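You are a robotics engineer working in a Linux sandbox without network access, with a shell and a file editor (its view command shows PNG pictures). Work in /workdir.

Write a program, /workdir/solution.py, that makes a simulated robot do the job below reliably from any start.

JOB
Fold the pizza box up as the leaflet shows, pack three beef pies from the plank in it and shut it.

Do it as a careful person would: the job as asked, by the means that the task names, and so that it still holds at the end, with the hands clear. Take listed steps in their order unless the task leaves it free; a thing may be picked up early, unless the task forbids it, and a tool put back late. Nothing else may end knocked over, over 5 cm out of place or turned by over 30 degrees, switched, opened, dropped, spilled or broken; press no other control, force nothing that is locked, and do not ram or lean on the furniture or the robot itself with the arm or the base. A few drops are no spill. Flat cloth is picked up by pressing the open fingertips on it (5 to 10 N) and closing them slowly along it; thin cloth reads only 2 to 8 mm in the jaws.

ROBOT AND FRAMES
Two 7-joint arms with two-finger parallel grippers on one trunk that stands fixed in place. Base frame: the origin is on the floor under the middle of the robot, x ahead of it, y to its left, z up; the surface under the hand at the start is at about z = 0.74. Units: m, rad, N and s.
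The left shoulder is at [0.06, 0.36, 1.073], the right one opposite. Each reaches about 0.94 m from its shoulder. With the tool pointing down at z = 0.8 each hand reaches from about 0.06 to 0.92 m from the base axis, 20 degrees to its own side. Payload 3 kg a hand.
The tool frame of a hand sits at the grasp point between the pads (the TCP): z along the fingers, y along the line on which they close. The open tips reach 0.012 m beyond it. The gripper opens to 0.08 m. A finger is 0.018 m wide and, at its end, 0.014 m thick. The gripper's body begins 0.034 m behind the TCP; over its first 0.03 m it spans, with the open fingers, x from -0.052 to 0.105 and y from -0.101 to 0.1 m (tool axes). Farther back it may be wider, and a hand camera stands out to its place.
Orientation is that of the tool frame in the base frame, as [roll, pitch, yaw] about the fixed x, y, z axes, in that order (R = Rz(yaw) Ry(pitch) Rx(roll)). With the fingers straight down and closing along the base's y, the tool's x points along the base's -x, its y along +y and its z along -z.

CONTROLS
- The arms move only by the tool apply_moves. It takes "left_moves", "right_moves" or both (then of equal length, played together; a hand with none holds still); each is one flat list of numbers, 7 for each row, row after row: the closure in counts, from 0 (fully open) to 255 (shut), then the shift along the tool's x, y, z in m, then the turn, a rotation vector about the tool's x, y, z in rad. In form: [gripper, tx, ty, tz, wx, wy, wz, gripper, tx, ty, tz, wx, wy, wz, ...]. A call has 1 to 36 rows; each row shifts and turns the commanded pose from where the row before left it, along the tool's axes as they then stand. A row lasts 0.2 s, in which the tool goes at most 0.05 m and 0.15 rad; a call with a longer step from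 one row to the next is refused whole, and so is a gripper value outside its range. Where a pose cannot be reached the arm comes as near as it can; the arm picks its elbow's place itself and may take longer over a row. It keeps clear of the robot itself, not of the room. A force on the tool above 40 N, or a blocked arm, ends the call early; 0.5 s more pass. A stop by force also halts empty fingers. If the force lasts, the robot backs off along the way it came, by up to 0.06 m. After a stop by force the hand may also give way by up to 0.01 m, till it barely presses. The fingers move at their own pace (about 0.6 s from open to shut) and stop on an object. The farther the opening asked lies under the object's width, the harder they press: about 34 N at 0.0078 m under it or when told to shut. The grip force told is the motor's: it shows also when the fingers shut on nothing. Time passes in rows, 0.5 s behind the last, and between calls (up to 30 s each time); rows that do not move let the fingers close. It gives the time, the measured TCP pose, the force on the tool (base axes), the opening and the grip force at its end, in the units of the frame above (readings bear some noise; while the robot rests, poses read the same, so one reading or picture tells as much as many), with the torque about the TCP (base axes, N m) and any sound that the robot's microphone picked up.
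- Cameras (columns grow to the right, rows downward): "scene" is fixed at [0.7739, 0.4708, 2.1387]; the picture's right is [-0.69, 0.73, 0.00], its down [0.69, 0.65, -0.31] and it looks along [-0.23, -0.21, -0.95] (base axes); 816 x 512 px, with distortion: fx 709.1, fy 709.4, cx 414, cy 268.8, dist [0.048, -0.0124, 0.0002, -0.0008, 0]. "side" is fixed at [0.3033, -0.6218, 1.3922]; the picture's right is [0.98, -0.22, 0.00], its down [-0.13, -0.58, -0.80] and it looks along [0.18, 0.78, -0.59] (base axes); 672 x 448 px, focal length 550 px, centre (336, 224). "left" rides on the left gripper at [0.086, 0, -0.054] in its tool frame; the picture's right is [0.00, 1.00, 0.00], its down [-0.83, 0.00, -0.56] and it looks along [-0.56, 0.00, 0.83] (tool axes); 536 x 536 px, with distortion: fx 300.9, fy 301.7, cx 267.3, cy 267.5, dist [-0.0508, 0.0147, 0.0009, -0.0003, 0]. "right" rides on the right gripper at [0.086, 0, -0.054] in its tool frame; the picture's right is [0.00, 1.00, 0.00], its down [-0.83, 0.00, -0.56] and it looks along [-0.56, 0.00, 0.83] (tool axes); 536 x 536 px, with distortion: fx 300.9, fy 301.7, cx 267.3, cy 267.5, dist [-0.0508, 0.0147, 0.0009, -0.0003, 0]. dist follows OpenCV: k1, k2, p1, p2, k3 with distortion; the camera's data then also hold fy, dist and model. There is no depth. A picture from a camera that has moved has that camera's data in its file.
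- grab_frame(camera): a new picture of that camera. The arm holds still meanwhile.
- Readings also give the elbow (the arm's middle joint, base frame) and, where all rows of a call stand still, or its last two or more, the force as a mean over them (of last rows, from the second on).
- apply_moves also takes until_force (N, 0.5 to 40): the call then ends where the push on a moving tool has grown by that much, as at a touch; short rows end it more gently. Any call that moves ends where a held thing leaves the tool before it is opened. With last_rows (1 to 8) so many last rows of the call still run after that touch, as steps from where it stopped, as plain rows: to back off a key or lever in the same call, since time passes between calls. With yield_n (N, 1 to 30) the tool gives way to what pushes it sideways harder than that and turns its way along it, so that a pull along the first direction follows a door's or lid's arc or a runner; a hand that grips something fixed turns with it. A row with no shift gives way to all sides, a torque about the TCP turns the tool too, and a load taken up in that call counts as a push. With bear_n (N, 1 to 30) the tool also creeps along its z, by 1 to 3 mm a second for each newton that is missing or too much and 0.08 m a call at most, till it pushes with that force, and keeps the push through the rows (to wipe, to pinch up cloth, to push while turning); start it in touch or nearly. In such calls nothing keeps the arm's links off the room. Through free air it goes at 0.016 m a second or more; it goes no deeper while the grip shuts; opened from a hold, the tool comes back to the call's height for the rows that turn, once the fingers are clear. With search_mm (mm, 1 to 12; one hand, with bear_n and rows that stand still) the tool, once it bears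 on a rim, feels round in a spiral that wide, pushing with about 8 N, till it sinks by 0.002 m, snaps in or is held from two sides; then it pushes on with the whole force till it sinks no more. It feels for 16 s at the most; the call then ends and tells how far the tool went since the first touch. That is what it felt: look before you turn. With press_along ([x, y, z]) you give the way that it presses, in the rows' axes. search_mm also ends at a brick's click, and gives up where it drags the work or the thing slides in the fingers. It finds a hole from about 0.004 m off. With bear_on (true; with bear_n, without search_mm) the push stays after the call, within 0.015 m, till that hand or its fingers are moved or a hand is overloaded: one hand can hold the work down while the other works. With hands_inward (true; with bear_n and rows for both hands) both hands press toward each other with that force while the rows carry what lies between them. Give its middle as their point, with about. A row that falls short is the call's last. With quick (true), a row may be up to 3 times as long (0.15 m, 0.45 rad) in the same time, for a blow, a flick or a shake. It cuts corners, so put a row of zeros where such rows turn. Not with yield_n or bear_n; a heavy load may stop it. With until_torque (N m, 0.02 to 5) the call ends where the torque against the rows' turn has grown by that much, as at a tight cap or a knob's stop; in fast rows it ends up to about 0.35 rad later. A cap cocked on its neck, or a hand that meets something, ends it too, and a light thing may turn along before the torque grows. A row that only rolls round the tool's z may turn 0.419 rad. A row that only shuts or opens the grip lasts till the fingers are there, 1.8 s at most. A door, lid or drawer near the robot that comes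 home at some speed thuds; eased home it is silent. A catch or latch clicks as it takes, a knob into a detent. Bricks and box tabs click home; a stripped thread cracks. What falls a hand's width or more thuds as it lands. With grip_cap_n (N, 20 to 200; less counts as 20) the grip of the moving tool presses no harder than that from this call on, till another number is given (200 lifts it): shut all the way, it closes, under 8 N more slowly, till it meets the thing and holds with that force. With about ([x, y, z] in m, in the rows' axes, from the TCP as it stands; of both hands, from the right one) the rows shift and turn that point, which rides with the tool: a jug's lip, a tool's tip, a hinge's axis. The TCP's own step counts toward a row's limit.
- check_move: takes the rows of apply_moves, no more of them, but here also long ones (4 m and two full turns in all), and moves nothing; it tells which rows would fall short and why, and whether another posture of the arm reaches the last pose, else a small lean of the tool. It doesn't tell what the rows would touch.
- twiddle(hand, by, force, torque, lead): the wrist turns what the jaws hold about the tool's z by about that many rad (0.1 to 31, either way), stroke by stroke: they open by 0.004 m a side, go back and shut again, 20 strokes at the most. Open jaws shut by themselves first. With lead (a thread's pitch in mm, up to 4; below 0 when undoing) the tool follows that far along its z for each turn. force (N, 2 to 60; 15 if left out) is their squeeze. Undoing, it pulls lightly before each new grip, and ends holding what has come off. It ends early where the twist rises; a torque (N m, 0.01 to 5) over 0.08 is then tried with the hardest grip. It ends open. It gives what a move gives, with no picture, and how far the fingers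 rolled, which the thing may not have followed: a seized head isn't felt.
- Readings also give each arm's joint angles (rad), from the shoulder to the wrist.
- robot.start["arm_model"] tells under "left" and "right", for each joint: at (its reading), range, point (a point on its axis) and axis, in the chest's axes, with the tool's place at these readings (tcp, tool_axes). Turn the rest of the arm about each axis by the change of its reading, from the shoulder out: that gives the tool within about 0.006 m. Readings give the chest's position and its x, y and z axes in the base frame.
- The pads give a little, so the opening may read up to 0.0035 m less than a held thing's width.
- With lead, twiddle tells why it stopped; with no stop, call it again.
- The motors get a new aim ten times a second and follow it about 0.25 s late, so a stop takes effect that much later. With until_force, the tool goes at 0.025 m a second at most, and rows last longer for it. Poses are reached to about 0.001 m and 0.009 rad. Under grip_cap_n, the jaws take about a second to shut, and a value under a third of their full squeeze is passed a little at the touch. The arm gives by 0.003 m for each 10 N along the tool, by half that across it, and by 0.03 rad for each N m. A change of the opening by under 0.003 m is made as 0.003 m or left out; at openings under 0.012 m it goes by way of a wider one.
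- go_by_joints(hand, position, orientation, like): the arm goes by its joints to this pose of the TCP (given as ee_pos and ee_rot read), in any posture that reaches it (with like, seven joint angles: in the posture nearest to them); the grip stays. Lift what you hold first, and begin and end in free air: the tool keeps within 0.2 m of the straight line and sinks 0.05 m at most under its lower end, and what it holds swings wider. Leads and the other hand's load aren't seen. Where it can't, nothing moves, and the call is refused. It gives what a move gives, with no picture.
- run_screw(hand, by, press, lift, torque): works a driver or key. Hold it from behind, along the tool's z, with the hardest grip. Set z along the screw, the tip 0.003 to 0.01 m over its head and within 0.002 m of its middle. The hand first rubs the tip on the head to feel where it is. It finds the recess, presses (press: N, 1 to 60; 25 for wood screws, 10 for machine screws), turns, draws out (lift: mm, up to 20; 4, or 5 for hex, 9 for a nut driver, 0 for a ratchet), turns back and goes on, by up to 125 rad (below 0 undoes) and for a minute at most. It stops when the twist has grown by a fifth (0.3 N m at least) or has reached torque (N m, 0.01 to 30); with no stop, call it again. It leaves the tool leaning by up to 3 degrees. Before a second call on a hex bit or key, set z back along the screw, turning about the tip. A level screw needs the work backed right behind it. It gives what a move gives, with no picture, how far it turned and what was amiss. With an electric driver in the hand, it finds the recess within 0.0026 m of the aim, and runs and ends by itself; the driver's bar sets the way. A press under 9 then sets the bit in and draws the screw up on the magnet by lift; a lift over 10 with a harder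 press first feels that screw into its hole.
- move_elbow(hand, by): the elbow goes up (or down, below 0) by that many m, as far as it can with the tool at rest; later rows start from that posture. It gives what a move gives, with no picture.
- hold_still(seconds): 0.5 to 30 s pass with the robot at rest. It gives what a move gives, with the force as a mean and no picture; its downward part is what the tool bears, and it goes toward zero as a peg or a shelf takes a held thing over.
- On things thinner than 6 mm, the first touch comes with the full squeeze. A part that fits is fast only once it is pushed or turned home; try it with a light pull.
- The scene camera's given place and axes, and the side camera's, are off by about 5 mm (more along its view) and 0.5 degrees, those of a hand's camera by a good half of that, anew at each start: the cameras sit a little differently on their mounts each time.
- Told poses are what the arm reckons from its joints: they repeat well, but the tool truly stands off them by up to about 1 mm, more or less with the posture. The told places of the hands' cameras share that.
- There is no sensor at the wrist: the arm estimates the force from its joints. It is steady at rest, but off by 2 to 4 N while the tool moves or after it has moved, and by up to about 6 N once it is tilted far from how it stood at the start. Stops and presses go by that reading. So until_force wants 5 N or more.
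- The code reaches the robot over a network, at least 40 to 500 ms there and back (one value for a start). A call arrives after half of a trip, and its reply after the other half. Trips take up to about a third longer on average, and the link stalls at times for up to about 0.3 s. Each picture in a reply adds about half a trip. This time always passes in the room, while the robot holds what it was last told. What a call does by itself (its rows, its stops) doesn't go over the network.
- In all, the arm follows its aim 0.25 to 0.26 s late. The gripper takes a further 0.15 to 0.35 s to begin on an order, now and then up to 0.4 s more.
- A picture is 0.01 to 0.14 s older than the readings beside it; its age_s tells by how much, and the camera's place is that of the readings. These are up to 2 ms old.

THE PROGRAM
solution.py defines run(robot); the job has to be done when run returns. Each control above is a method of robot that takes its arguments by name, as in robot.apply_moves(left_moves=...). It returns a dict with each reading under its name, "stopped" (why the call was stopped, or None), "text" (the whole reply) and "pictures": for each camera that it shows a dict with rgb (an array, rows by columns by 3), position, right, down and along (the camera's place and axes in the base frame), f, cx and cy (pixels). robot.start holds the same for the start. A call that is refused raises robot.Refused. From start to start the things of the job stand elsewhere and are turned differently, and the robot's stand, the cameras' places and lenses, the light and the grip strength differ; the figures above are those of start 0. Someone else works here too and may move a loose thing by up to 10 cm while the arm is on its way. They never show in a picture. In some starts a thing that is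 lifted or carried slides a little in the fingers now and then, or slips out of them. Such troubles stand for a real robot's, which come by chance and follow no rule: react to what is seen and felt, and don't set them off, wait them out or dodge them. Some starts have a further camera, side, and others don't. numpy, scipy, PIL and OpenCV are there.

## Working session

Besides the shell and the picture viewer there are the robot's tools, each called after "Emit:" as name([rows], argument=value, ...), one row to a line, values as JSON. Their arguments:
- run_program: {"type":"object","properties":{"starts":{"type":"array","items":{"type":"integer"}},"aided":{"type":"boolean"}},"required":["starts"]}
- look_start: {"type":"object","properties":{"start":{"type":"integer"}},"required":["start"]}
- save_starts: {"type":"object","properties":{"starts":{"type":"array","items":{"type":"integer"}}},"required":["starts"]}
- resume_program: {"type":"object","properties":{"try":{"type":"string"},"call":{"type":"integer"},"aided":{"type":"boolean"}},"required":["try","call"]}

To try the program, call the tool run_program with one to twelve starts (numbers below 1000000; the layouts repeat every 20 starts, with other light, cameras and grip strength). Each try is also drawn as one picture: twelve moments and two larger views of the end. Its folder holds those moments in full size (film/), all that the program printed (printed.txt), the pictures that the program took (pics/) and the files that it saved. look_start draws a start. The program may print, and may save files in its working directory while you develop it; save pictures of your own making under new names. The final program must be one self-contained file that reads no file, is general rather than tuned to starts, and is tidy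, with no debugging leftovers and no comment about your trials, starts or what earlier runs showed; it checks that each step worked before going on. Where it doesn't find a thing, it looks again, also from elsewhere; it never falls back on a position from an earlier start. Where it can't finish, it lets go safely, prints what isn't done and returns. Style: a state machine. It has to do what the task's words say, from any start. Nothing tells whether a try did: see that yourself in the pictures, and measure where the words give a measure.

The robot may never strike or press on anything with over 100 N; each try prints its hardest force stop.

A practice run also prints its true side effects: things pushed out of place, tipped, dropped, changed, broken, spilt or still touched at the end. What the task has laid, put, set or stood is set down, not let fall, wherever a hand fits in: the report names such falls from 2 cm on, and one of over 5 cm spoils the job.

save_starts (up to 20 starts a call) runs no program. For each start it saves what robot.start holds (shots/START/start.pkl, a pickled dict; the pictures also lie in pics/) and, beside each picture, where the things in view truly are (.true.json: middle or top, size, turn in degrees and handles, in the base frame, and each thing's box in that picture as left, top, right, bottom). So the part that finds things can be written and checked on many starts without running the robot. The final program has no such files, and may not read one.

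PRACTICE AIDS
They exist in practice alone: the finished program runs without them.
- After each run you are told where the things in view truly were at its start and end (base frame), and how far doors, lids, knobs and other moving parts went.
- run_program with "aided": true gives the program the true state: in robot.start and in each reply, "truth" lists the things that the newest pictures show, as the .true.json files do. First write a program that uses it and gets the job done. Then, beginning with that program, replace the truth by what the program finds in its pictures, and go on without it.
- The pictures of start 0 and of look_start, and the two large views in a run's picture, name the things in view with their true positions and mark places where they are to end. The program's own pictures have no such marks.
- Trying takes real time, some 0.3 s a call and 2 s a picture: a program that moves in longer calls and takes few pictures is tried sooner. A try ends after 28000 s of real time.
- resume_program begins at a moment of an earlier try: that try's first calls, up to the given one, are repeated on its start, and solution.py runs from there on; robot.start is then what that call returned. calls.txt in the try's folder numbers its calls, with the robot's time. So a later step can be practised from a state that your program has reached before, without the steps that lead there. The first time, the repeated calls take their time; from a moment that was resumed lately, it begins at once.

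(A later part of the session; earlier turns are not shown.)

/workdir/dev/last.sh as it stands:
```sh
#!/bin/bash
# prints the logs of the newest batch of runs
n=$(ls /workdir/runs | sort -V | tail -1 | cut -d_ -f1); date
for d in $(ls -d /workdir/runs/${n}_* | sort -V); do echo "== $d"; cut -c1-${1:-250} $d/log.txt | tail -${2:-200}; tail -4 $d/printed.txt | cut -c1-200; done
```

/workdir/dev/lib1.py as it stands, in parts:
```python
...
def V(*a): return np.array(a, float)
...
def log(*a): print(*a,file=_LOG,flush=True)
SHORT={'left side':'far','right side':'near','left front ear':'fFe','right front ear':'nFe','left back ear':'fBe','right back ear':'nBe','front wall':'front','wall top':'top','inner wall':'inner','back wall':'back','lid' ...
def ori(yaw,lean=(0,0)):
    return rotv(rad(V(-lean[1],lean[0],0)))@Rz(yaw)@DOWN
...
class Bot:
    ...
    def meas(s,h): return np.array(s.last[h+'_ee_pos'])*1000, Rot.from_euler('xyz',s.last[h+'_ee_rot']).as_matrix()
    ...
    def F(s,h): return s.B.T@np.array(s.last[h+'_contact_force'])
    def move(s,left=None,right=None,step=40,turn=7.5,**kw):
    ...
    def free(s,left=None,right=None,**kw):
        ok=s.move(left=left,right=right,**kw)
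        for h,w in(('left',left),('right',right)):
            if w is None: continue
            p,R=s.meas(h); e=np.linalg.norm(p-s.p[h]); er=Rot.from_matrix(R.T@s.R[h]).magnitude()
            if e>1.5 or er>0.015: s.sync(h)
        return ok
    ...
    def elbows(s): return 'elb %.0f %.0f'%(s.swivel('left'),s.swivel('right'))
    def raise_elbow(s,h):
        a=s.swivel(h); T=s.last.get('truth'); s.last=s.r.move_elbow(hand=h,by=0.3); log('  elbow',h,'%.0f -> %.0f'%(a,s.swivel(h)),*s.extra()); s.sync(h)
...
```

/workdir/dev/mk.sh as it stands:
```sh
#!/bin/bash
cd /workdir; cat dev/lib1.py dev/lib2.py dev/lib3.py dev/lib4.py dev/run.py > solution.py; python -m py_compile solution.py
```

```bash
cd /workdir; dev/last.sh 230
```

```text
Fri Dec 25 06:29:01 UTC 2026
== /workdir/runs/039_start13
box [456.  122.9] 3.1 
press r t=199 p [ -69.5 -240.1   15.3] e [ 0.5 -0.1  8.7] F [-6. -5. 25.] w79.7 elb 77 -18 |  
  down l t=202 p [ 137.  -239.9   12.7] e [-0.4  0.9 -0.9] F [-2. -5. -1.] w20.4 elb 70 -18 |  
  preload l t=204 p [ 133.4 -238.5   16.9] e [6.  2.3 0.8] F [10. -5. -1.] w20.4 elb 70 -18 | fW=5.2 
  top l t=206 p [ 122.5 -238.2   39.6] e [5.7 2.6 2.2] F [ 0. -1.  2.] w20.4 elb 84 -19 | fW=31.9 nW=1.8 
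  rest l t=208 p [ 139.2 -240.5   24.1] e [-0.2  0.4 -0.7] F [-0. -1. -0.] w20.4 elb 80 -19 | fW=13.1 nW=1.8 
  bend 44 l t=210 p [ 126.6 -239.9   29.9] e [4.3 0.1 1.5] F [ 6. -4. -0.] w20.2 elb 90 -19 | fW=36.0 nW=1.8 
  bend 70 l t=211 p [ 114.7 -240.1   41.8] e [ 6.4 -0.1  4.8] F [ 8. -5.  4.] w20.4 elb 94 -19 | fW=60.9 nW=1.8 
  bend 96 l t=213 p [  96.9 -240.1   45.6] e [ 4.3 -0.1  6.1] F [ 4. -4.  1.] w20.4 elb 113 -19 | fW=88.4 nW=1.8 
  rest l t=215 p [ 135.7 -240.1   70.4] e [ 0.2 -0.1  0.4] F [-3. -3. -2.] w20.4 elb 98 -19 | fW=42.9 nW=1.8 
press l t=220 p [  71.2 -241.1   15.3] e [ 1.2 -1.1  8.7] F [-6.  3. 18.] w79.9 elb 116 -5 | fW=42.9 
  down r t=224 p [-136.8 -240.5   13.2] e [-0.2 -0.6 -0.3] F [-0.  2.  1.] w19.7 elb 116 -34 | fW=42.8 
  preload r t=225 p [-130.7 -240.8   14.6] e [-4.1 -0.9 -1.4] F [-13.   0.  -0.] w19.7 elb 114 -35 | fW=42.8 nW=1.9 
  top r t=228 p [-123.4 -241.    34.4] e [-7.4 -1.1 -2.9] F [-20.  -0.  -2.] w19.7 elb 114 -33 | fW=42.8 nW=10.3 tilt 4
  rest r t=229 p [-139.1 -240.1   24.6] e [-0.5 -0.2 -0.1] F [ 0. -0.  1.] w19.7 elb 114 -32 | fW=42.8 
  bend 44 r t=231 p [-121.9 -240.2   28.7] e [ 0.4 -0.2  0.3] F [-2.  0. -1.] w19.7 elb 114 3 | fW=42.8 
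  bend 70 r t=232 p [-108.3 -240.    36.9] e [-0.   0.  -0.1] F [-2. -0. -1.] w19.7 elb 114 -1 | fW=42.8 
  bend 96 r t=234 p [ -92.9 -240.4   39.4] e [-0.3 -0.4 -0.1] F [-2.  0. -1.] w19.7 elb 114 -3 | fW=42.8 
  rest r t=236 p [-135.6 -240.5   69.9] e [-0.1 -0.5 -0.1] F [-0.  0. -1.] w19.7 elb 115 -2 | fW=42.8 
  elbow left 119 -> 63 left hand out of reach, approached as far as the arm can: row 1
box [454.9 122.1] 4.2 fW=42.8
press l t=246 p [   1.1 -179.7   15.6] e [1.1 0.3 8.7] F [-3.  2. 18.] w79.9 elb 111 9 | fW=42.8 
  down r t=250 p [  -0.1 -378.2   14.1] e [ 0.1 -0.5  0.7] F [-0.  1.  0.] w19.7 elb 111 39 | fW=42.8 
  preload r t=251 p [  -0.4 -373.8   15.5] e [-0.2 -6.1 -0.4] F [  0. -16.  -1.] w19.7 elb 111 42 | fW=42.8 flap=2.1 
  top r t=253 p [  -0.1 -363.6   39.7] e [ 0.1 -6.3  2.9] F [ -1. -19.   8.] w19.7 elb 111 38 | fW=42.8 flap=40.1 
  rest r t=255 p [  -0.9 -379.6   25.2] e [-0.7  0.1  0.6] F [-1. -1.  1.] w19.7 elb 111 38 | fW=42.8 flap=15.8 
  bend 68 r t=258 p [   0.  -352.1   37.1] e [ 0.  -1.4  1.4] F [ 0. -5.  2.] w19.9 elb 111 -10 | fW=42.8 flap=67.4 
  bend 118 r t=260 p [  -0.2 -325.8   36.6] e [-0.2 -1.4  1.4] F [-0. -5.  2.] w19.7 elb 111 -10 | fW=42.8 flap=117.3 
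  bend 168 r t=261 p [   0.3 -311.8   19. ] e [0.3 0.2 2.5] F [-1.  1.  4.] w19.7 elb 111 -14 | fW=42.8 flap=169.4 
  rest r t=270 p [  -0.3 -354.3   70.2] e [-0.3  0.2  0.2] F [-0. -2.  0.] w19.7 elb 111 -4 | fW=42.8 flap=100.3 
  elbow left 106 -> 54 left hand out of reach, approached as far as the arm can: row 1
  elbow right -4 -> -4 right hand out of reach, approached as far as the arm can: row 1
box [456.  122.7] 4.1 flap=100.3
press l t=280 p [ 0.6 20.7 16.2] e [0.6 0.7 7.1] F [-5. -1. 19.] w79.9 elb 49 -4 | flap=100.3 
  preload r t=283 p [   0.4 -336.9   15.5] e [ 0.4 -2.4  0.5] F [-1. -7. -1.] w19.7 elb 48 12 | flap=100.3 
  lid 14 r t=284 p [   0.4 -328.3   66.9] e [ 0.4 -3.5  1.2] F [-1. -9.  1.] w19.7 elb 50 9 | lid=11.1 flap=102.1 
  lid 29 r t=286 p [   0.5 -304.8  120.8] e [ 0.5 -1.6  1.2] F [-1. -7.  2.] w19.7 elb 50 4 | lid=24.5 flap=102.1 
  lid 44 r t=287 p [   0.1 -268.6  162.8] e [ 0.1 -0.5  0.8] F [ 1. -3. -0.] w19.7 elb 50 1 | lid=40.0 flap=100.9 
  lid 56 r t=289 p [   0.3 -232.   188.7] e [ 0.3 -0.1  0.7] F [ 0. -2. -1.] w19.7 elb 50 0 | lid=51.4 flap=100.9 
  lid 68 r t=290 p [   0.5 -190.   206. ] e [0.5 0.1 0.1] F [-1. -1. -1.] w19.7 elb 50 0 |  
  lid 80 r t=291 p [   1.1 -144.6  214.7] e [1.1 0.1 0.1] F [ 1. -1. -0.] w19.7 elb 49 -2 |  
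  lid 92 r t=293 p [  1.2 -97.4 218. ] e [1.2 0.2 0.1] F [-0. -2.  0.] w19.7 elb 49 -5 |  
  rest r t=299 p [   0.1 -271.2  156.9] e [ 0.1 -0.2 -0.6] F [-0.  1.  1.] w19.7 elb 50 0 | flap=100.2 
box [456.7 123.7] 4.0 lid=11.0 flap=100.2
```

```bash
cd /workdir; cat > dev/run.py <<'E'
def run(robot):
    b=Bot(robot); b.strict=False; b.quiet=list(SHORT.values())
    b.free(left=(V(560,250,200),ori(0),40),right=(V(330,-250,200),ori(0),40))
    for y in(-120,0,120,240):
        b.free(left=(V(608,y+40,150),),right=(V(312,y-40,150),)); b.raise_elbow('left'); b.raise_elbow('right')
        for uf,un in[(148,-148),(125,-70),(121,-50),(75,-148),(93,-134),(102,-75),(50,-121),(90,-70),(70,-70),(148,-148)]:
            b.move(left=(V(460+uf,y,65),ori(0)),right=(V(460+un,y,65),ori(0)))
            log(y,uf,un,*[(b.meas(h)[0]-V(460+u,y,805)).round(1) for h,u in(('left',uf),('right',un))],b.F('left').round(0),b.F('right').round(0),b.elbows(),'t%.0f'%b.last['time'])
E
dev/mk.sh
```

```text
(no output)
```

Emit:
run_program(starts=[13])

```text
start 13: the program ran to its end; ended at 66 s after 53 calls; force stops 0; side effects: none; picture: runs/040_start13/film.png
truly, at the start (base frame, m): pizza box middle [0.462, -0.012, 0.741], turned -177.0 degrees; beef pie middle [0.536, 0.318, 0.766], turned -100.0 degrees; pizza box inside top [0.462, -0.014, 0.743], turned -177.0 degrees; beef pie middle [0.344, 0.354, 0.766], turned -20.0 degrees; beef pie middle [0.438, 0.324, 0.766], turned -60.0 degrees; plank middle [0.439, 0.33, 0.746], turned 80.0 degrees; pizza box right side middle [0.347, -0.018, 0.741], turned to 0.0 degrees (shut 90.0, open 0.0); pizza box back wall middle [0.468, -0.133, 0.741], turned to -0.0 degrees (shut 90.0, open 0.0); pizza box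 right back ear middle [0.353, -0.138, 0.741], turned to 0.0 degrees (shut 90.0, open 0.0); pizza box front wall middle [0.456, 0.108, 0.741], turned to -0.0 degrees (shut 90.0, open 0.0); pizza box right front ear middle [0.341, 0.104, 0.741], turned to -0.0 degrees (shut 90.0, open 0.0); pizza box left side middle [0.578, -0.007, 0.741], turned to 0.0 degrees (shut 90.0, open 0.0); pizza box wall top middle [0.455, 0.136, 0.741], turned to -0.0 degrees (shut 90.0, open 0.0); pizza box left back ear middle [0.584, -0.127, 0.741], turned to 0.0 degrees (shut 90.0, open 0.0); pizza box inner wall middle [0.453, 0.162, 0.741], turned to 0.0 degrees (shut 90.0, open 0.0); pizza box lid middle [0.474, -0.248, 0.741], turned to 0.0 degrees (shut 90.0, open 0.0)
truly, at the end (base frame, m): pizza box middle [0.462, -0.012, 0.741], turned -177.0 degrees; beef pie middle [0.536, 0.318, 0.766], turned -100.0 degrees; pizza box inside top [0.462, -0.014, 0.743], turned -177.0 degrees; beef pie middle [0.344, 0.354, 0.766], turned -20.0 degrees; beef pie middle [0.438, 0.324, 0.766], turned -60.0 degrees; pizza box left front ear middle [0.571, 0.116, 0.741], turned to -0.0 degrees (shut 90.0, open 0.0); pizza box right front ear middle [0.341, 0.104, 0.741], turned to -0.0 degrees (shut 90.0, open 0.0); plank middle [0.439, 0.33, 0.746], turned 80.0 degrees; pizza box inner wall middle [0.453, 0.162, 0.741], turned to 0.0 degrees (shut 90.0, open 0.0); pizza box wall top middle [0.455, 0.136, 0.741], turned to -0.0 degrees (shut 90.0, open 0.0); pizza box front wall middle [0.456, 0.108, 0.741], turned to -0.0 degrees (shut 90.0, open 0.0); pizza box left side middle [0.578, -0.007, 0.741], turned to 0.0 degrees (shut 90.0, open 0.0); pizza box right side middle [0.347, -0.018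, 0.741], turned to 0.0 degrees (shut 90.0, open 0.0); box leaflet middle [0.769, -0.043, 0.873], turned -85.0 degrees; pizza box left back ear middle [0.584, -0.127, 0.741], turned to 0.0 degrees (shut 90.0, open 0.0); pizza box right back ear middle [0.353, -0.138, 0.741], turned to 0.0 degrees (shut 90.0, open 0.0)
truly, parts that move: pizza box right side turns from 90 (shut) to 0 (open) degrees: 0 at the start, 0 to 0 on the way, 0 at the end; pizza box back wall turns from 90 (shut) to 0 (open) degrees: -0 at the start, -0 to -0 on the way, -0 at the end; pizza box right back ear turns from 90 (shut) to 0 (open) degrees: 0 at the start, 0 to 0 on the way, 0 at the end; pizza box front wall turns from 90 (shut) to 0 (open) degrees: -0 at the start, -0 to -0 on the way, -0 at the end; pizza box right front ear turns from 90 (shut) to 0 (open) degrees: -0 at the start, -0 to -0 on the way, -0 at the end; pizza box left side turns from 90 (shut) to 0 (open) degrees: 0 at the start, 0 to 0 on the way, 0 at the end; pizza box wall top turns from 90 (shut) to 0 (open) degrees: -0 at the start, -0 to -0 on the way, -0 at the end; pizza box left back ear turns from 90 (shut) to 0 (open) degrees: 0 at the start, 0 to 0 on the way, 0 at the end
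```

```bash
cd /workdir; dev/last.sh 170
```

```text
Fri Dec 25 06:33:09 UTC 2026
== /workdir/runs/040_start13
  elbow left 43 -> 9 left hand out of reach, approached as far as the arm can: row 1
  elbow right 7 -> 7 right hand out of reach, approached as far as the arm can: row 1
-120 148 -148 [ 0.  -0.3  1.2] [ 0.5  0.5 -0.1] [-3. -1.  1.] [ 0. -1.  1.] elb 10 -7 t8
-120 125 -70 [-0.1  1.1  0. ] [1.  0.1 0.4] [-1. -2. -1.] [-2.  0.  0.] elb 115 -8 t10
  STOP  right hand out of reach, approached as far as the arm can: row 1 (row 1: the arm would meet the other arm; short by 0.02 m and 0.0 rad)
  at l t=10 p [ 580.9 -119.5   64.9] e [-0.1  0.5 -0.1] F [-2. -2. -2.] w40.1 elb 128 -8 |  
  at r t=10 p [ 390.6 -119.9   65.5] e [-19.4   0.1   0.5] F [-2. -1.  0.] w40.1 elb 128 -8 |  
-120 121 -50 [-0.1  0.5 -0.1] [-19.4   0.1   0.5] [-2. -2. -2.] [-2. -1.  0.] elb 128 -8 t10
-120 75 -148 [0.2 0.5 0.3] [-0.1 -0.6 -0.6] [-1. -2. -1.] [ 1. -0.  0.] elb 142 -7 t12
-120 93 -134 [ 0.   0.  -0.5] [ 0.5  0.2 -0.8] [-2. -0. -1.] [-2.  0. -0.] elb 140 -8 t12
-120 102 -75 [ 0.2  0.2 -0.4] [ 0.  -0.1 -1.2] [-1. -2.  0.] [-2.  1. -1.] elb 148 -8 t14
-120 50 -121 [0.  0.5 0. ] [ 0.  -0.3 -0.9] [-2. -2. -1.] [ 0.  0. -1.] elb 171 -8 t15
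-120 90 -70 [ 0.5  0.3 -1. ] [ 0.   0.  -1.1] [-2. -2. -1.] [ 0.  0. -0.] elb 200 -7 t16
  STOP  left hand out of reach, approached as far as the arm can: row 1 (row 1: the arm would meet the other arm; short by 0.02 m and 0.0 rad)
  at l t=17 p [ 550.3 -119.9   64.3] e [20.3  0.1 -0.7] F [-2. -2. -1.] w40.1 elb 200 -7 |  
  at r t=17 p [ 389.9 -120.1   64. ] e [-0.1 -0.1 -1. ] F [-1.  0. -0.] w40.1 elb 200 -7 |  
-120 70 -70 [20.3  0.1 -0.7] [-0.1 -0.1 -1. ] [-2. -2. -1.] [-1.  0. -0.] elb 200 -7 t17
-120 148 -148 [-0.4  0.5  0.6] [-0.3  0.   0.8] [-2. -2. -0.] [ 1. -0. -1.] elb 162 -6 t18
  elbow left 232 -> 52 left hand out of reach, approached as far as the arm can: row 1
  elbow right 5 -> 5 right hand out of reach, approached as far as the arm can: row 1
0 148 -148 [-0.7  1.5 -0.5] [-0.3 -0.1  0.3] [-1. -2.  1.] [-1. -1.  1.] elb 57 -16 t25
0 125 -70 [-0.3  1.1 -0.4] [ 0.4  0.6 -0.1] [-1. -2. -1.] [-2. -0. -0.] elb 146 -16 t27
  STOP  right hand out of reach, approached as far as the arm can: row 1 (row 1: the arm would meet the other arm; short by 0.02 m and 0.0 rad)
  at l t=28 p [580.5   1.4  64.5] e [-0.5  1.4 -0.5] F [-2. -1. -1.] w40.1 elb 166 -16 |  
  at r t=28 p [389.9   0.2  64.7] e [-20.1   0.2  -0.3] F [-1.  0. -0.] w40.1 elb 166 -16 |  
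0 121 -50 [-0.5  1.4 -0.5] [-20.1   0.2  -0.3] [-2. -1. -1.] [-1.  0. -0.] elb 166 -16 t28
0 75 -148 [0.1 0.1 0. ] [ 0.7 -0.7  0.6] [-2. -1. -0.] [ 1.  0. -0.] elb 173 -14 t29
0 93 -134 [-0.1 -0.7  0. ] [ 0.  -0.5 -0.3] [-3. -2. -1.] [-1.  0.  0.] elb 172 -15 t30
0 102 -75 [-0.1 -0.2 -0.1] [0.7 0.  0.1] [-2. -2. -1.] [-2.  0.  0.] elb 204 -16 t31
0 50 -121 [ 0.5 -0.3  0.3] [ 0.5 -0.9  0.5] [-2. -4.  0.] [ 0.  0. -0.] elb 218 -16 t32
  STOP  right hand out of reach, approached as far as the arm can: row 2 (row 2: the arm would meet the other arm; short by 0.019 m and 0.0 rad)
  at l t=33 p [550.3  -0.5  65. ] e [ 0.3 -0.5  0. ] F [-3. -2.  0.] w40.1 elb 212 -15 |  
  at r t=33 p [370.4  -0.5  65.5] e [-19.6  -0.5   0.5] F [-1.  0. -2.] w40.1 elb 212 -15 |  
0 90 -70 [ 0.3 -0.5  0. ] [-19.6  -0.5   0.5] [-3. -2.  0.] [-1.  0. -2.] elb 212 -15 t33
  STOP  left hand out of reach, approached as far as the arm can: row 1 (row 1: the arm would meet the other arm; short by 0.01 m and 0.0 rad) right hand out of reach, ap
  at l t=34 p [541.    0.5  65.1] e [11.   0.5  0.1] F [-2. -2.  0.] w40.1 elb 214 -16 |  
  at r t=34 p [372.2  -0.4  65.5] e [-17.8  -0.4   0.5] F [-1.  1. -2.] w40.1 elb 214 -16 |  
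0 70 -70 [11.   0.5  0.1] [-17.8  -0.4   0.5] [-2. -2.  0.] [-1.  1. -2.] elb 214 -16 t34
0 148 -148 [-1.2 -0.6 -0.1] [-0.4  0.2  0.4] [-1. -2. -0.] [-0.  1.  1.] elb 191 -15 t35
  STOP stopped in row 5 (left hand): the arm was blocked (forearm on something outside); the comm the left forearm leant on something, up to 82 N
  at l t=37 p [606.3  91.1 116.2] e [ -1.7 -68.9 -33.8] F [-2. -3. -0.] w40.1 elb 200 -13 |  
  at r t=37 p [311.6  49.4 116.6] e [ -0.4 -30.6 -33.4] F [-0. -0. -1.] w40.1 elb 200 -13 |  
  elbow left 200 -> 58 left hand out of reach, approached as far as the arm can: row 1
  elbow right -13 -> -13 right hand out of reach, approached as far as the arm can: row 1
120 148 -148 [-1.  -1.1 -0.4] [ 0.6  0.1 -0.5] [-1. -2. -2.] [-0. -2.  1.] elb 62 -24 t41
120 125 -70 [-0.8 -0.6 -0.3] [-0.6 -0.3  0.1] [-2. -2. -0.] [-1. -0. -0.] elb -64 -23 t44
  STOP  right hand out of reach, approached as far as the arm can: row 1 (row 1: the arm would meet the other arm; short by 0.011 m and 0.0 rad)
  at l t=45 p [580.6 120.3  64.4] e [-0.4  0.3 -0.6] F [-2. -2. -1.] w40.1 elb -99 -23 |  
  at r t=45 p [398.5 120.1  65. ] e [-11.5   0.1   0. ] F [ 0.  0. -1.] w40.1 elb -99 -23 |  
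120 121 -50 [-0.4  0.3 -0.6] [-11.5   0.1   0. ] [-2. -2. -1.] [ 0.  0. -1.] elb -99 -23 t45
120 75 -148 [-0.1 -1.  -0.6] [0.6 0.2 0.4] [-1. -3. -1.] [ 2. -1.  0.] elb -94 -23 t46
120 93 -134 [-0.5 -0.5 -0.2] [ 0.5 -0.1 -0.3] [-2. -3. -0.] [-2. -0.  1.] elb -95 -23 t47
  STOP  right hand out of reach, approached as far as the arm can: row 2 (row 2: the arm would meet the other arm; short by 0.006 m and 0.0 rad)
  at l t=48 p [562.  119.2  65.5] e [ 0.  -0.8  0.5] F [-3. -3. -1.] w40.1 elb -95 -23 |  
  at r t=48 p [379.3 119.8  64.6] e [-5.7 -0.2 -0.4] F [-0.  1. -0.] w40.1 elb -95 -23 |  
120 102 -75 [ 0.  -0.8  0.5] [-5.7 -0.2 -0.4] [-3. -3. -1.] [-0.  1. -0.] elb -95 -23 t48
  STOP  left hand out of reach, approached as far as the arm can: row 1 (row 1: the arm would meet the other arm; short by 0.015 m and 0.0 rad)
  at l t=49 p [551.  119.9  65. ] e [41.  -0.1  0. ] F [-2. -3. -1.] w40.1 elb -94 -23 |  
  at r t=49 p [359.  119.5  65.4] e [20.  -0.5  0.4] F [1. 1. 1.] w40.1 elb -94 -23 |  
120 50 -121 [41.  -0.1  0. ] [20.  -0.5  0.4] [-2. -3. -1.] [1. 1. 1.] elb -94 -23 t49
  STOP stopped in row 1 (left hand): the arm was blocked (arm near the other arm); the commanded  right hand out of reach, approached as far as the arm can: row 1 (row 1:
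  at l t=50 p [551.4 120.2  64.9] e [ 1.4  0.2 -0.1] F [-2. -1. -0.] w40.1 elb -94 -23 |  
  at r t=50 p [359.9 119.1  65.5] e [-30.1  -0.9   0.5] F [ 0.  0. -0.] w40.1 elb -94 -23 |  
120 90 -70 [ 1.4  0.2 -0.1] [-30.1  -0.9   0.5] [-2. -1. -0.] [ 0.  0. -0.] elb -94 -23 t50
  STOP  left hand out of reach, approached as far as the arm can: row 1 (row 1: the arm would meet the other arm; short by 0.012 m and 0.0 rad) right hand out of reach, a
  at l t=51 p [541.6 119.8  64.9] e [11.6 -0.2 -0.1] F [-2. -2. -1.] w40.1 elb -93 -24 |  
  at r t=51 p [359.9 119.   65.7] e [-30.1  -1.    0.7] F [-0. -1. -0.] w40.1 elb -93 -24 |  
120 70 -70 [11.6 -0.2 -0.1] [-30.1  -1.    0.7] [-2. -2. -1.] [-0. -1. -0.] elb -93 -24 t51
120 148 -148 [0.3 0.1 0. ] [-0.1  0.   0.4] [-2. -4. -1.] [ 0.  0. -1.] elb -94 -24 t52
  elbow left -78 -> -59 left hand out of reach, approached as far as the arm can: row 1
  elbow right -22 -> -22 right hand out of reach, approached as far as the arm can: row 1
240 148 -148 [ 0.5 -0.9  0.8] [0.7 0.8 0.5] [-2. -3. -0.] [ 0. -0.  0.] elb -73 -27 t57
240 125 -70 [ 0.1 -0.7  0.2] [0.6 0.3 0.6] [-2. -2. -1.] [-2.  0.  0.] elb -70 -26 t58
  STOP stopped in row 1 (left hand): the arm was blocked (arm near the other arm); the commanded 
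  at l t=59 p [585.1 239.7  65. ] e [ 4.1 -0.3  0. ] F [-4. -2. -0.] w40.1 elb -70 -24 |  
  at r t=59 p [393.8 239.5  65.4] e [-16.2  -0.5   0.4] F [-0. -0. -1.] w40.1 elb -70 -24 |  
240 121 -50 [ 4.1 -0.3  0. ] [-16.2  -0.5   0.4] [-4. -2. -0.] [-0. -0. -1.] elb -70 -24 t59
240 75 -148 [-0.7  0.1 -0.2] [-0.6  0.   0.3] [-3. -2.  0.] [ 1. -1.  0.] elb -64 -27 t60
240 93 -134 [-0.4  0.3  0.2] [-1.1  0.7  0.1] [-3. -1.  0.] [-0. -1. -0.] elb -65 -26 t61
240 102 -75 [-0.4  0.1  0.1] [-1.7  1.   0.5] [-2. -3. -0.] [-1.  1.  0.] elb -156 -25 t63
  STOP  left hand out of reach, approached as far as the arm can: row 1 (row 1: the arm would meet the other arm; short by 0.015 m and 0.0 rad)
  at l t=63 p [551.3 239.8  64.7] e [41.3 -0.2 -0.3] F [-2. -3. -0.] w40.1 elb -154 -25 |  
  at r t=63 p [361.6 240.1  65.2] e [22.6  0.1  0.2] F [ 0. -0. -0.] w40.1 elb -154 -25 |  
240 50 -121 [41.3 -0.2 -0.3] [22.6  0.1  0.2] [-2. -3. -0.] [ 0. -0. -0.] elb -154 -25 t63
  STOP  right hand out of reach, approached as far as the arm can: row 1 (row 1: the arm would meet the other arm; short by 0.018 m and 0.0 rad)
  at l t=64 p [549.1 240.3  64.9] e [-0.9  0.3 -0.1] F [-1. -3. -1.] w40.1 elb -154 -25 |  
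  at r t=64 p [371.3 240.9  65. ] e [-18.7   0.9   0. ] F [-1. -1. -0.] w40.1 elb -154 -25 |  
240 90 -70 [-0.9  0.3 -0.1] [-18.7   0.9   0. ] [-1. -3. -1.] [-1. -1. -0.] elb -154 -25 t64
  STOP stopped in row 1 (left hand): the arm was blocked (arm near the other arm); the commanded  left hand out of reach, approached as far as the arm can: row 1 (row 1: 
  at l t=65 p [549.2 240.3  64.9] e [19.2  0.3 -0.1] F [-1. -3. -1.] w40.1 elb -154 -25 |  
  at r t=65 p [371.5 240.7  64.9] e [-18.5   0.7  -0.1] F [-1. -1.  0.] w40.1 elb -154 -25 |  
240 70 -70 [19.2  0.3 -0.1] [-18.5   0.7  -0.1] [-1. -3. -1.] [-1. -1.  0.] elb -154 -25 t65
240 148 -148 [-0.2 -0.7 -0.4] [ 0.3 -0.5  0. ] [-3. -3. -1.] [ 0. -1. -0.] elb -146 -26 t66
```

```bash
cd /workdir; ls; ls dev; cat dev/mk.sh; cat dev/last.sh; cat dev/lib1.py
```

```text
__pycache__
dev
pics
runs
shots
solution.py
start0
summ.py
cam.py
e1.py
e10.py
e11.py
e12.py
e13.py
e14.py
e15.py
e16.py
e17.py
e2.py
e3.py
e4.py
e5.py
e6.py
e7.py
e8.py
e9.py
geo.py
last.sh
lib0.py
lib1.py
lib2.py
lib3.py
lib4.py
mk.sh
mont.py
run.py
#!/bin/bash
cd /workdir; cat dev/lib1.py dev/lib2.py dev/lib3.py dev/lib4.py dev/run.py > solution.py; python -m py_compile solution.py
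#!/bin/bash
# prints the logs of the newest batch of runs
n=$(ls /workdir/runs | sort -V | tail -1 | cut -d_ -f1); date
for d in $(ls -d /workdir/runs/${n}_* | sort -V); do echo "== $d"; cut -c1-${1:-250} $d/log.txt | tail -${2:-200}; tail -4 $d/printed.txt | cut -c1-200; done
import numpy as np, cv2, time
from scipy.spatial.transform import Rotation as Rot
np.set_printoptions(precision=1, suppress=True, linewidth=200)
def V(*a): return np.array(a, float)
def rotv(v): return Rot.from_rotvec(np.asarray(v,float)).as_matrix()
rad=np.radians
def sin(a): return np.sin(rad(a))
def cos(a): return np.cos(rad(a))
def Rz(a): return rotv([0,0,rad(a)])
DOWN=np.diag([-1.,1,-1]); Z=V(0,0,1)
_LOG=open('log.txt','w')
def log(*a): print(*a,file=_LOG,flush=True)
SHORT={'left side':'far','right side':'near','left front ear':'fFe','right front ear':'nFe','left back ear':'fBe','right back ear':'nBe','front wall':'front','wall top':'top','inner wall':'inner','back wall':'back','lid':'lid','left lid wing':'fW','right lid wing':'nW','lid flap':'flap'}
def ori(yaw,lean=(0,0)):
    return rotv(rad(V(-lean[1],lean[0],0)))@Rz(yaw)@DOWN
class Abort(Exception): pass
class Bot:
    strict=True; quiet=()
    def __init__(s, robot):
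        s.r=robot; s.last=robot.start; s.p={};s.R={};s.w={}; s.c=V(0,0,740); s.B=np.eye(3); s.known={}
        for h in('left','right'):
            s.sync(h); s.w[h]=min(80,s.last[h+'_grip_width']*1000)
    def meas(s,h): return np.array(s.last[h+'_ee_pos'])*1000, Rot.from_euler('xyz',s.last[h+'_ee_rot']).as_matrix()
    def sync(s,h): s.p[h],s.R[h]=s.meas(h)
    def at(s,h,off=(0,0,0)):
        p,R=s.meas(h); return s.B.T@(p+R@V(*off)-s.c)
    def aim(s,h): return s.B.T@(s.p[h]-s.c), s.B.T@s.R[h]
    def width(s,h): return s.last[h+'_grip_width']*1000
    def F(s,h): return s.B.T@np.array(s.last[h+'_contact_force'])
    def move(s,left=None,right=None,step=40,turn=7.5,**kw):
        ways={h:w for h,w in(('left',left),('right',right)) if w is not None}
        for h in ways:
            if isinstance(ways[h],tuple): ways[h]=[ways[h]]
            p,R,g=s.p[h],s.R[h],s.w[h]; full=[]
            for w in ways[h]:
                p=p if w[0] is None else s.c+s.B@np.asarray(w[0],float)
                R=R if len(w)<2 or w[1] is None else s.B@w[1]
                g=g if len(w)<3 or w[2] is None else w[2]
                full.append((p,R,g))
            ways[h]=full
        m=max(len(w) for w in ways.values()); ns=[1]*m
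        for h,w in ways.items():
            while len(w)<m: w.append(w[-1])
            p,R=s.p[h],s.R[h]
            for i,(p1,R1,_) in enumerate(w):
                ns[i]=max(ns[i],int(np.ceil(np.linalg.norm(p1-p)/step-1e-6)),int(np.ceil(np.degrees(Rot.from_matrix(R.T@R1).magnitude())/turn-1e-6)))
                p,R=p1,R1
        rows={}
        for h,way in ways.items():
            p,R=s.p[h],s.R[h]; out=[]
            for (p1,R1,w),n in zip(way,ns):
                rv=Rot.from_matrix(R.T@R1).as_rotvec(); p0,R0=p,R
                for i in range(1,n+1):
                    pn=p0+(p1-p0)*i/n; Rn=R0@rotv(rv*i/n)
                    out.append(([np.clip(round(255*(1-w/80)),0,255),*(R.T@(pn-p)/1000),*(rv/n)],pn,Rn,w)); p,R=pn,Rn
            rows[h]=out
        N=sum(ns)
        for a in range(0,N,36):
            s.last=s.r.apply_moves(**{h+'_moves':[float(x) for r in rows[h][a:a+36] for x in r[0]] for h in rows},**kw)
            for h in rows: _,s.p[h],s.R[h],s.w[h]=rows[h][min(a+36,N)-1]
            ex=s.extra()
            if s.last['stopped'] or any('out of reach' in l for l in ex):
                if 'as much as was asked' not in (s.last['stopped'] or ''):
                    log('  STOP',(s.last['stopped'] or '')[:90],*ex)
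                    for h in rows: s.brief(h,'  at')
                    if s.strict: raise Abort()
                for h in rows: s.sync(h)
                return False
            if ex: log('  NOTE',*ex)
        return True
    def extra(s): return [l for l in s.last['text'].split('\n') if l.strip() and not l.startswith(('left_','right_','time','chest','stop','hardest')) and 'joints allow' not in l]
    def go(s,h,way,**kw): return s.move(**{h:way},**kw)
    def free(s,left=None,right=None,**kw):
        ok=s.move(left=left,right=right,**kw)
        for h,w in(('left',left),('right',right)):
            if w is None: continue
            p,R=s.meas(h); e=np.linalg.norm(p-s.p[h]); er=Rot.from_matrix(R.T@s.R[h]).magnitude()
            if e>1.5 or er>0.015: s.sync(h)
        return ok
    def fly(s,h,way,**kw): return s.free(**{h:way},**kw)
    def T(s): return {t['name'].replace('pizza box ',''):t for t in s.last.get('truth',[])}
    def angles(s,T=None): return ' '.join('%s=%.1f'%(n,(T or s.T())[k]['now']) for k,n in SHORT.items() if k in (T or s.T()) and abs((T or s.T())[k]['now'])>1.5 and n not in s.quiet)
    def swivel(s,h):
        S=V(60,360 if h=='left' else -360,1073); d=(s.meas(h)[0]-S)[:2]; d/=np.linalg.norm(d); e=np.array(s.last[h+'_elbow'])*1000-S
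        return d[0]*e[1]-d[1]*e[0]
    def elbows(s): return 'elb %.0f %.0f'%(s.swivel('left'),s.swivel('right'))
    def raise_elbow(s,h):
        a=s.swivel(h); T=s.last.get('truth'); s.last=s.r.move_elbow(hand=h,by=0.3); log('  elbow',h,'%.0f -> %.0f'%(a,s.swivel(h)),*s.extra()); s.sync(h)
    def brief(s,h,tag=''):
        p,R=s.meas(h); t=s.T().get('pizza box',{})
        log(tag,h[0],'t=%.0f'%s.last['time'],'p',s.at(h),'e',s.B.T@(p-s.p[h]),'F',s.F(h).round(0),'w%.1f'%s.width(h),s.elbows(),'|',s.angles(),'tilt %s'%t['tilt'] if t.get('tilt') else '')
    def look(s,*cams):
        T={}
        for c in cams:
            s.last['truth']=s.r.grab_frame(camera=c).get('truth',[]); T.update(s.T())
        return T
    def locate(s,*cams):
        T=s.look(*cams) if cams else s.T()
        for c in('side','scene','left','right'):
            if 'pizza box' in T: break
            T.update(s.look(c))
        t=T['pizza box']; th=t['yaw']+180
        A=[(0,0)];P=[t['centre'][:2]]
        ref={'left side':(91.5,0),'right side':(-91.5,0),'back wall':(0,-96.5),'front wall':(0,96.5)}
        if abs(T.get('back wall',{}).get('now',9))<1:
            ref['lid']=(0,-144.8)
            if abs(T.get('lid',{}).get('now',9))<1: ref.update({'left lid wing':(87.1,-236.3),'right lid wing':(-87.1,-236.3),'lid flap':(0,-328)})
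        for k,q in ref.items():
            if k in T: A.append(q);P.append(T[k]['pivot'][:2])
        A=np.array(A,float);P=np.array(P)*1000
        if len(A)>3:
            a=A-A.mean(0);p=P-P.mean(0); th=np.degrees(np.arctan2((a[:,0]*p[:,1]-a[:,1]*p[:,0]).sum(),(a*p).sum()))
        s.B=Rz(th); s.c=V(*(P.mean(0)-s.B[:2,:2]@A.mean(0)),740)
        s.known.update({SHORT[k]:t['now'] for k,t in T.items() if k in SHORT})
        log('box',s.c[:2],'%.1f'%th,s.angles(T)); return T
    def hold(s,h,u,v,R,w=60,n=26):
        zc=3+max((R@V(x,y,12))[2]*-1 for x in(-9,9) for y in(-w/2-14,w/2+14))
        s.fly(h,[(V(u,v,100),R,w),(V(u,v,zc+6),),(V(u,v,zc+1),)])
        s.go(h,[(V(u,v,zc-4),)],step=2.5)
        s.go(h,[(None,)]*4,bear_n=n,bear_on=True); s.brief(h,'hold')
    def unhold(s,h,z=100):
        s.sync(h); p=s.at(h); s.go(h,(p+V(0,0,18),),step=9); s.sync(h)
        p[2]=z; s.fly(h,(p,))
SIG={13: [0.6044, -0.0706, 1.8054], 33: [0.5794, 0.0671, 2.1531], 53: [0.7158, -0.114, 1.7536], 73: [0.2197, 0.0845, 1.7937], 93: [0.8134, 0.0898, 2.122], 113: [0.7814, -0.0096, 1.7463]}
def variant(robot):
    p=np.array(robot.start['pictures']['scene']['position'])
    return int(np.argmin([np.linalg.norm(p-q) for q in SIG.values()]))
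```

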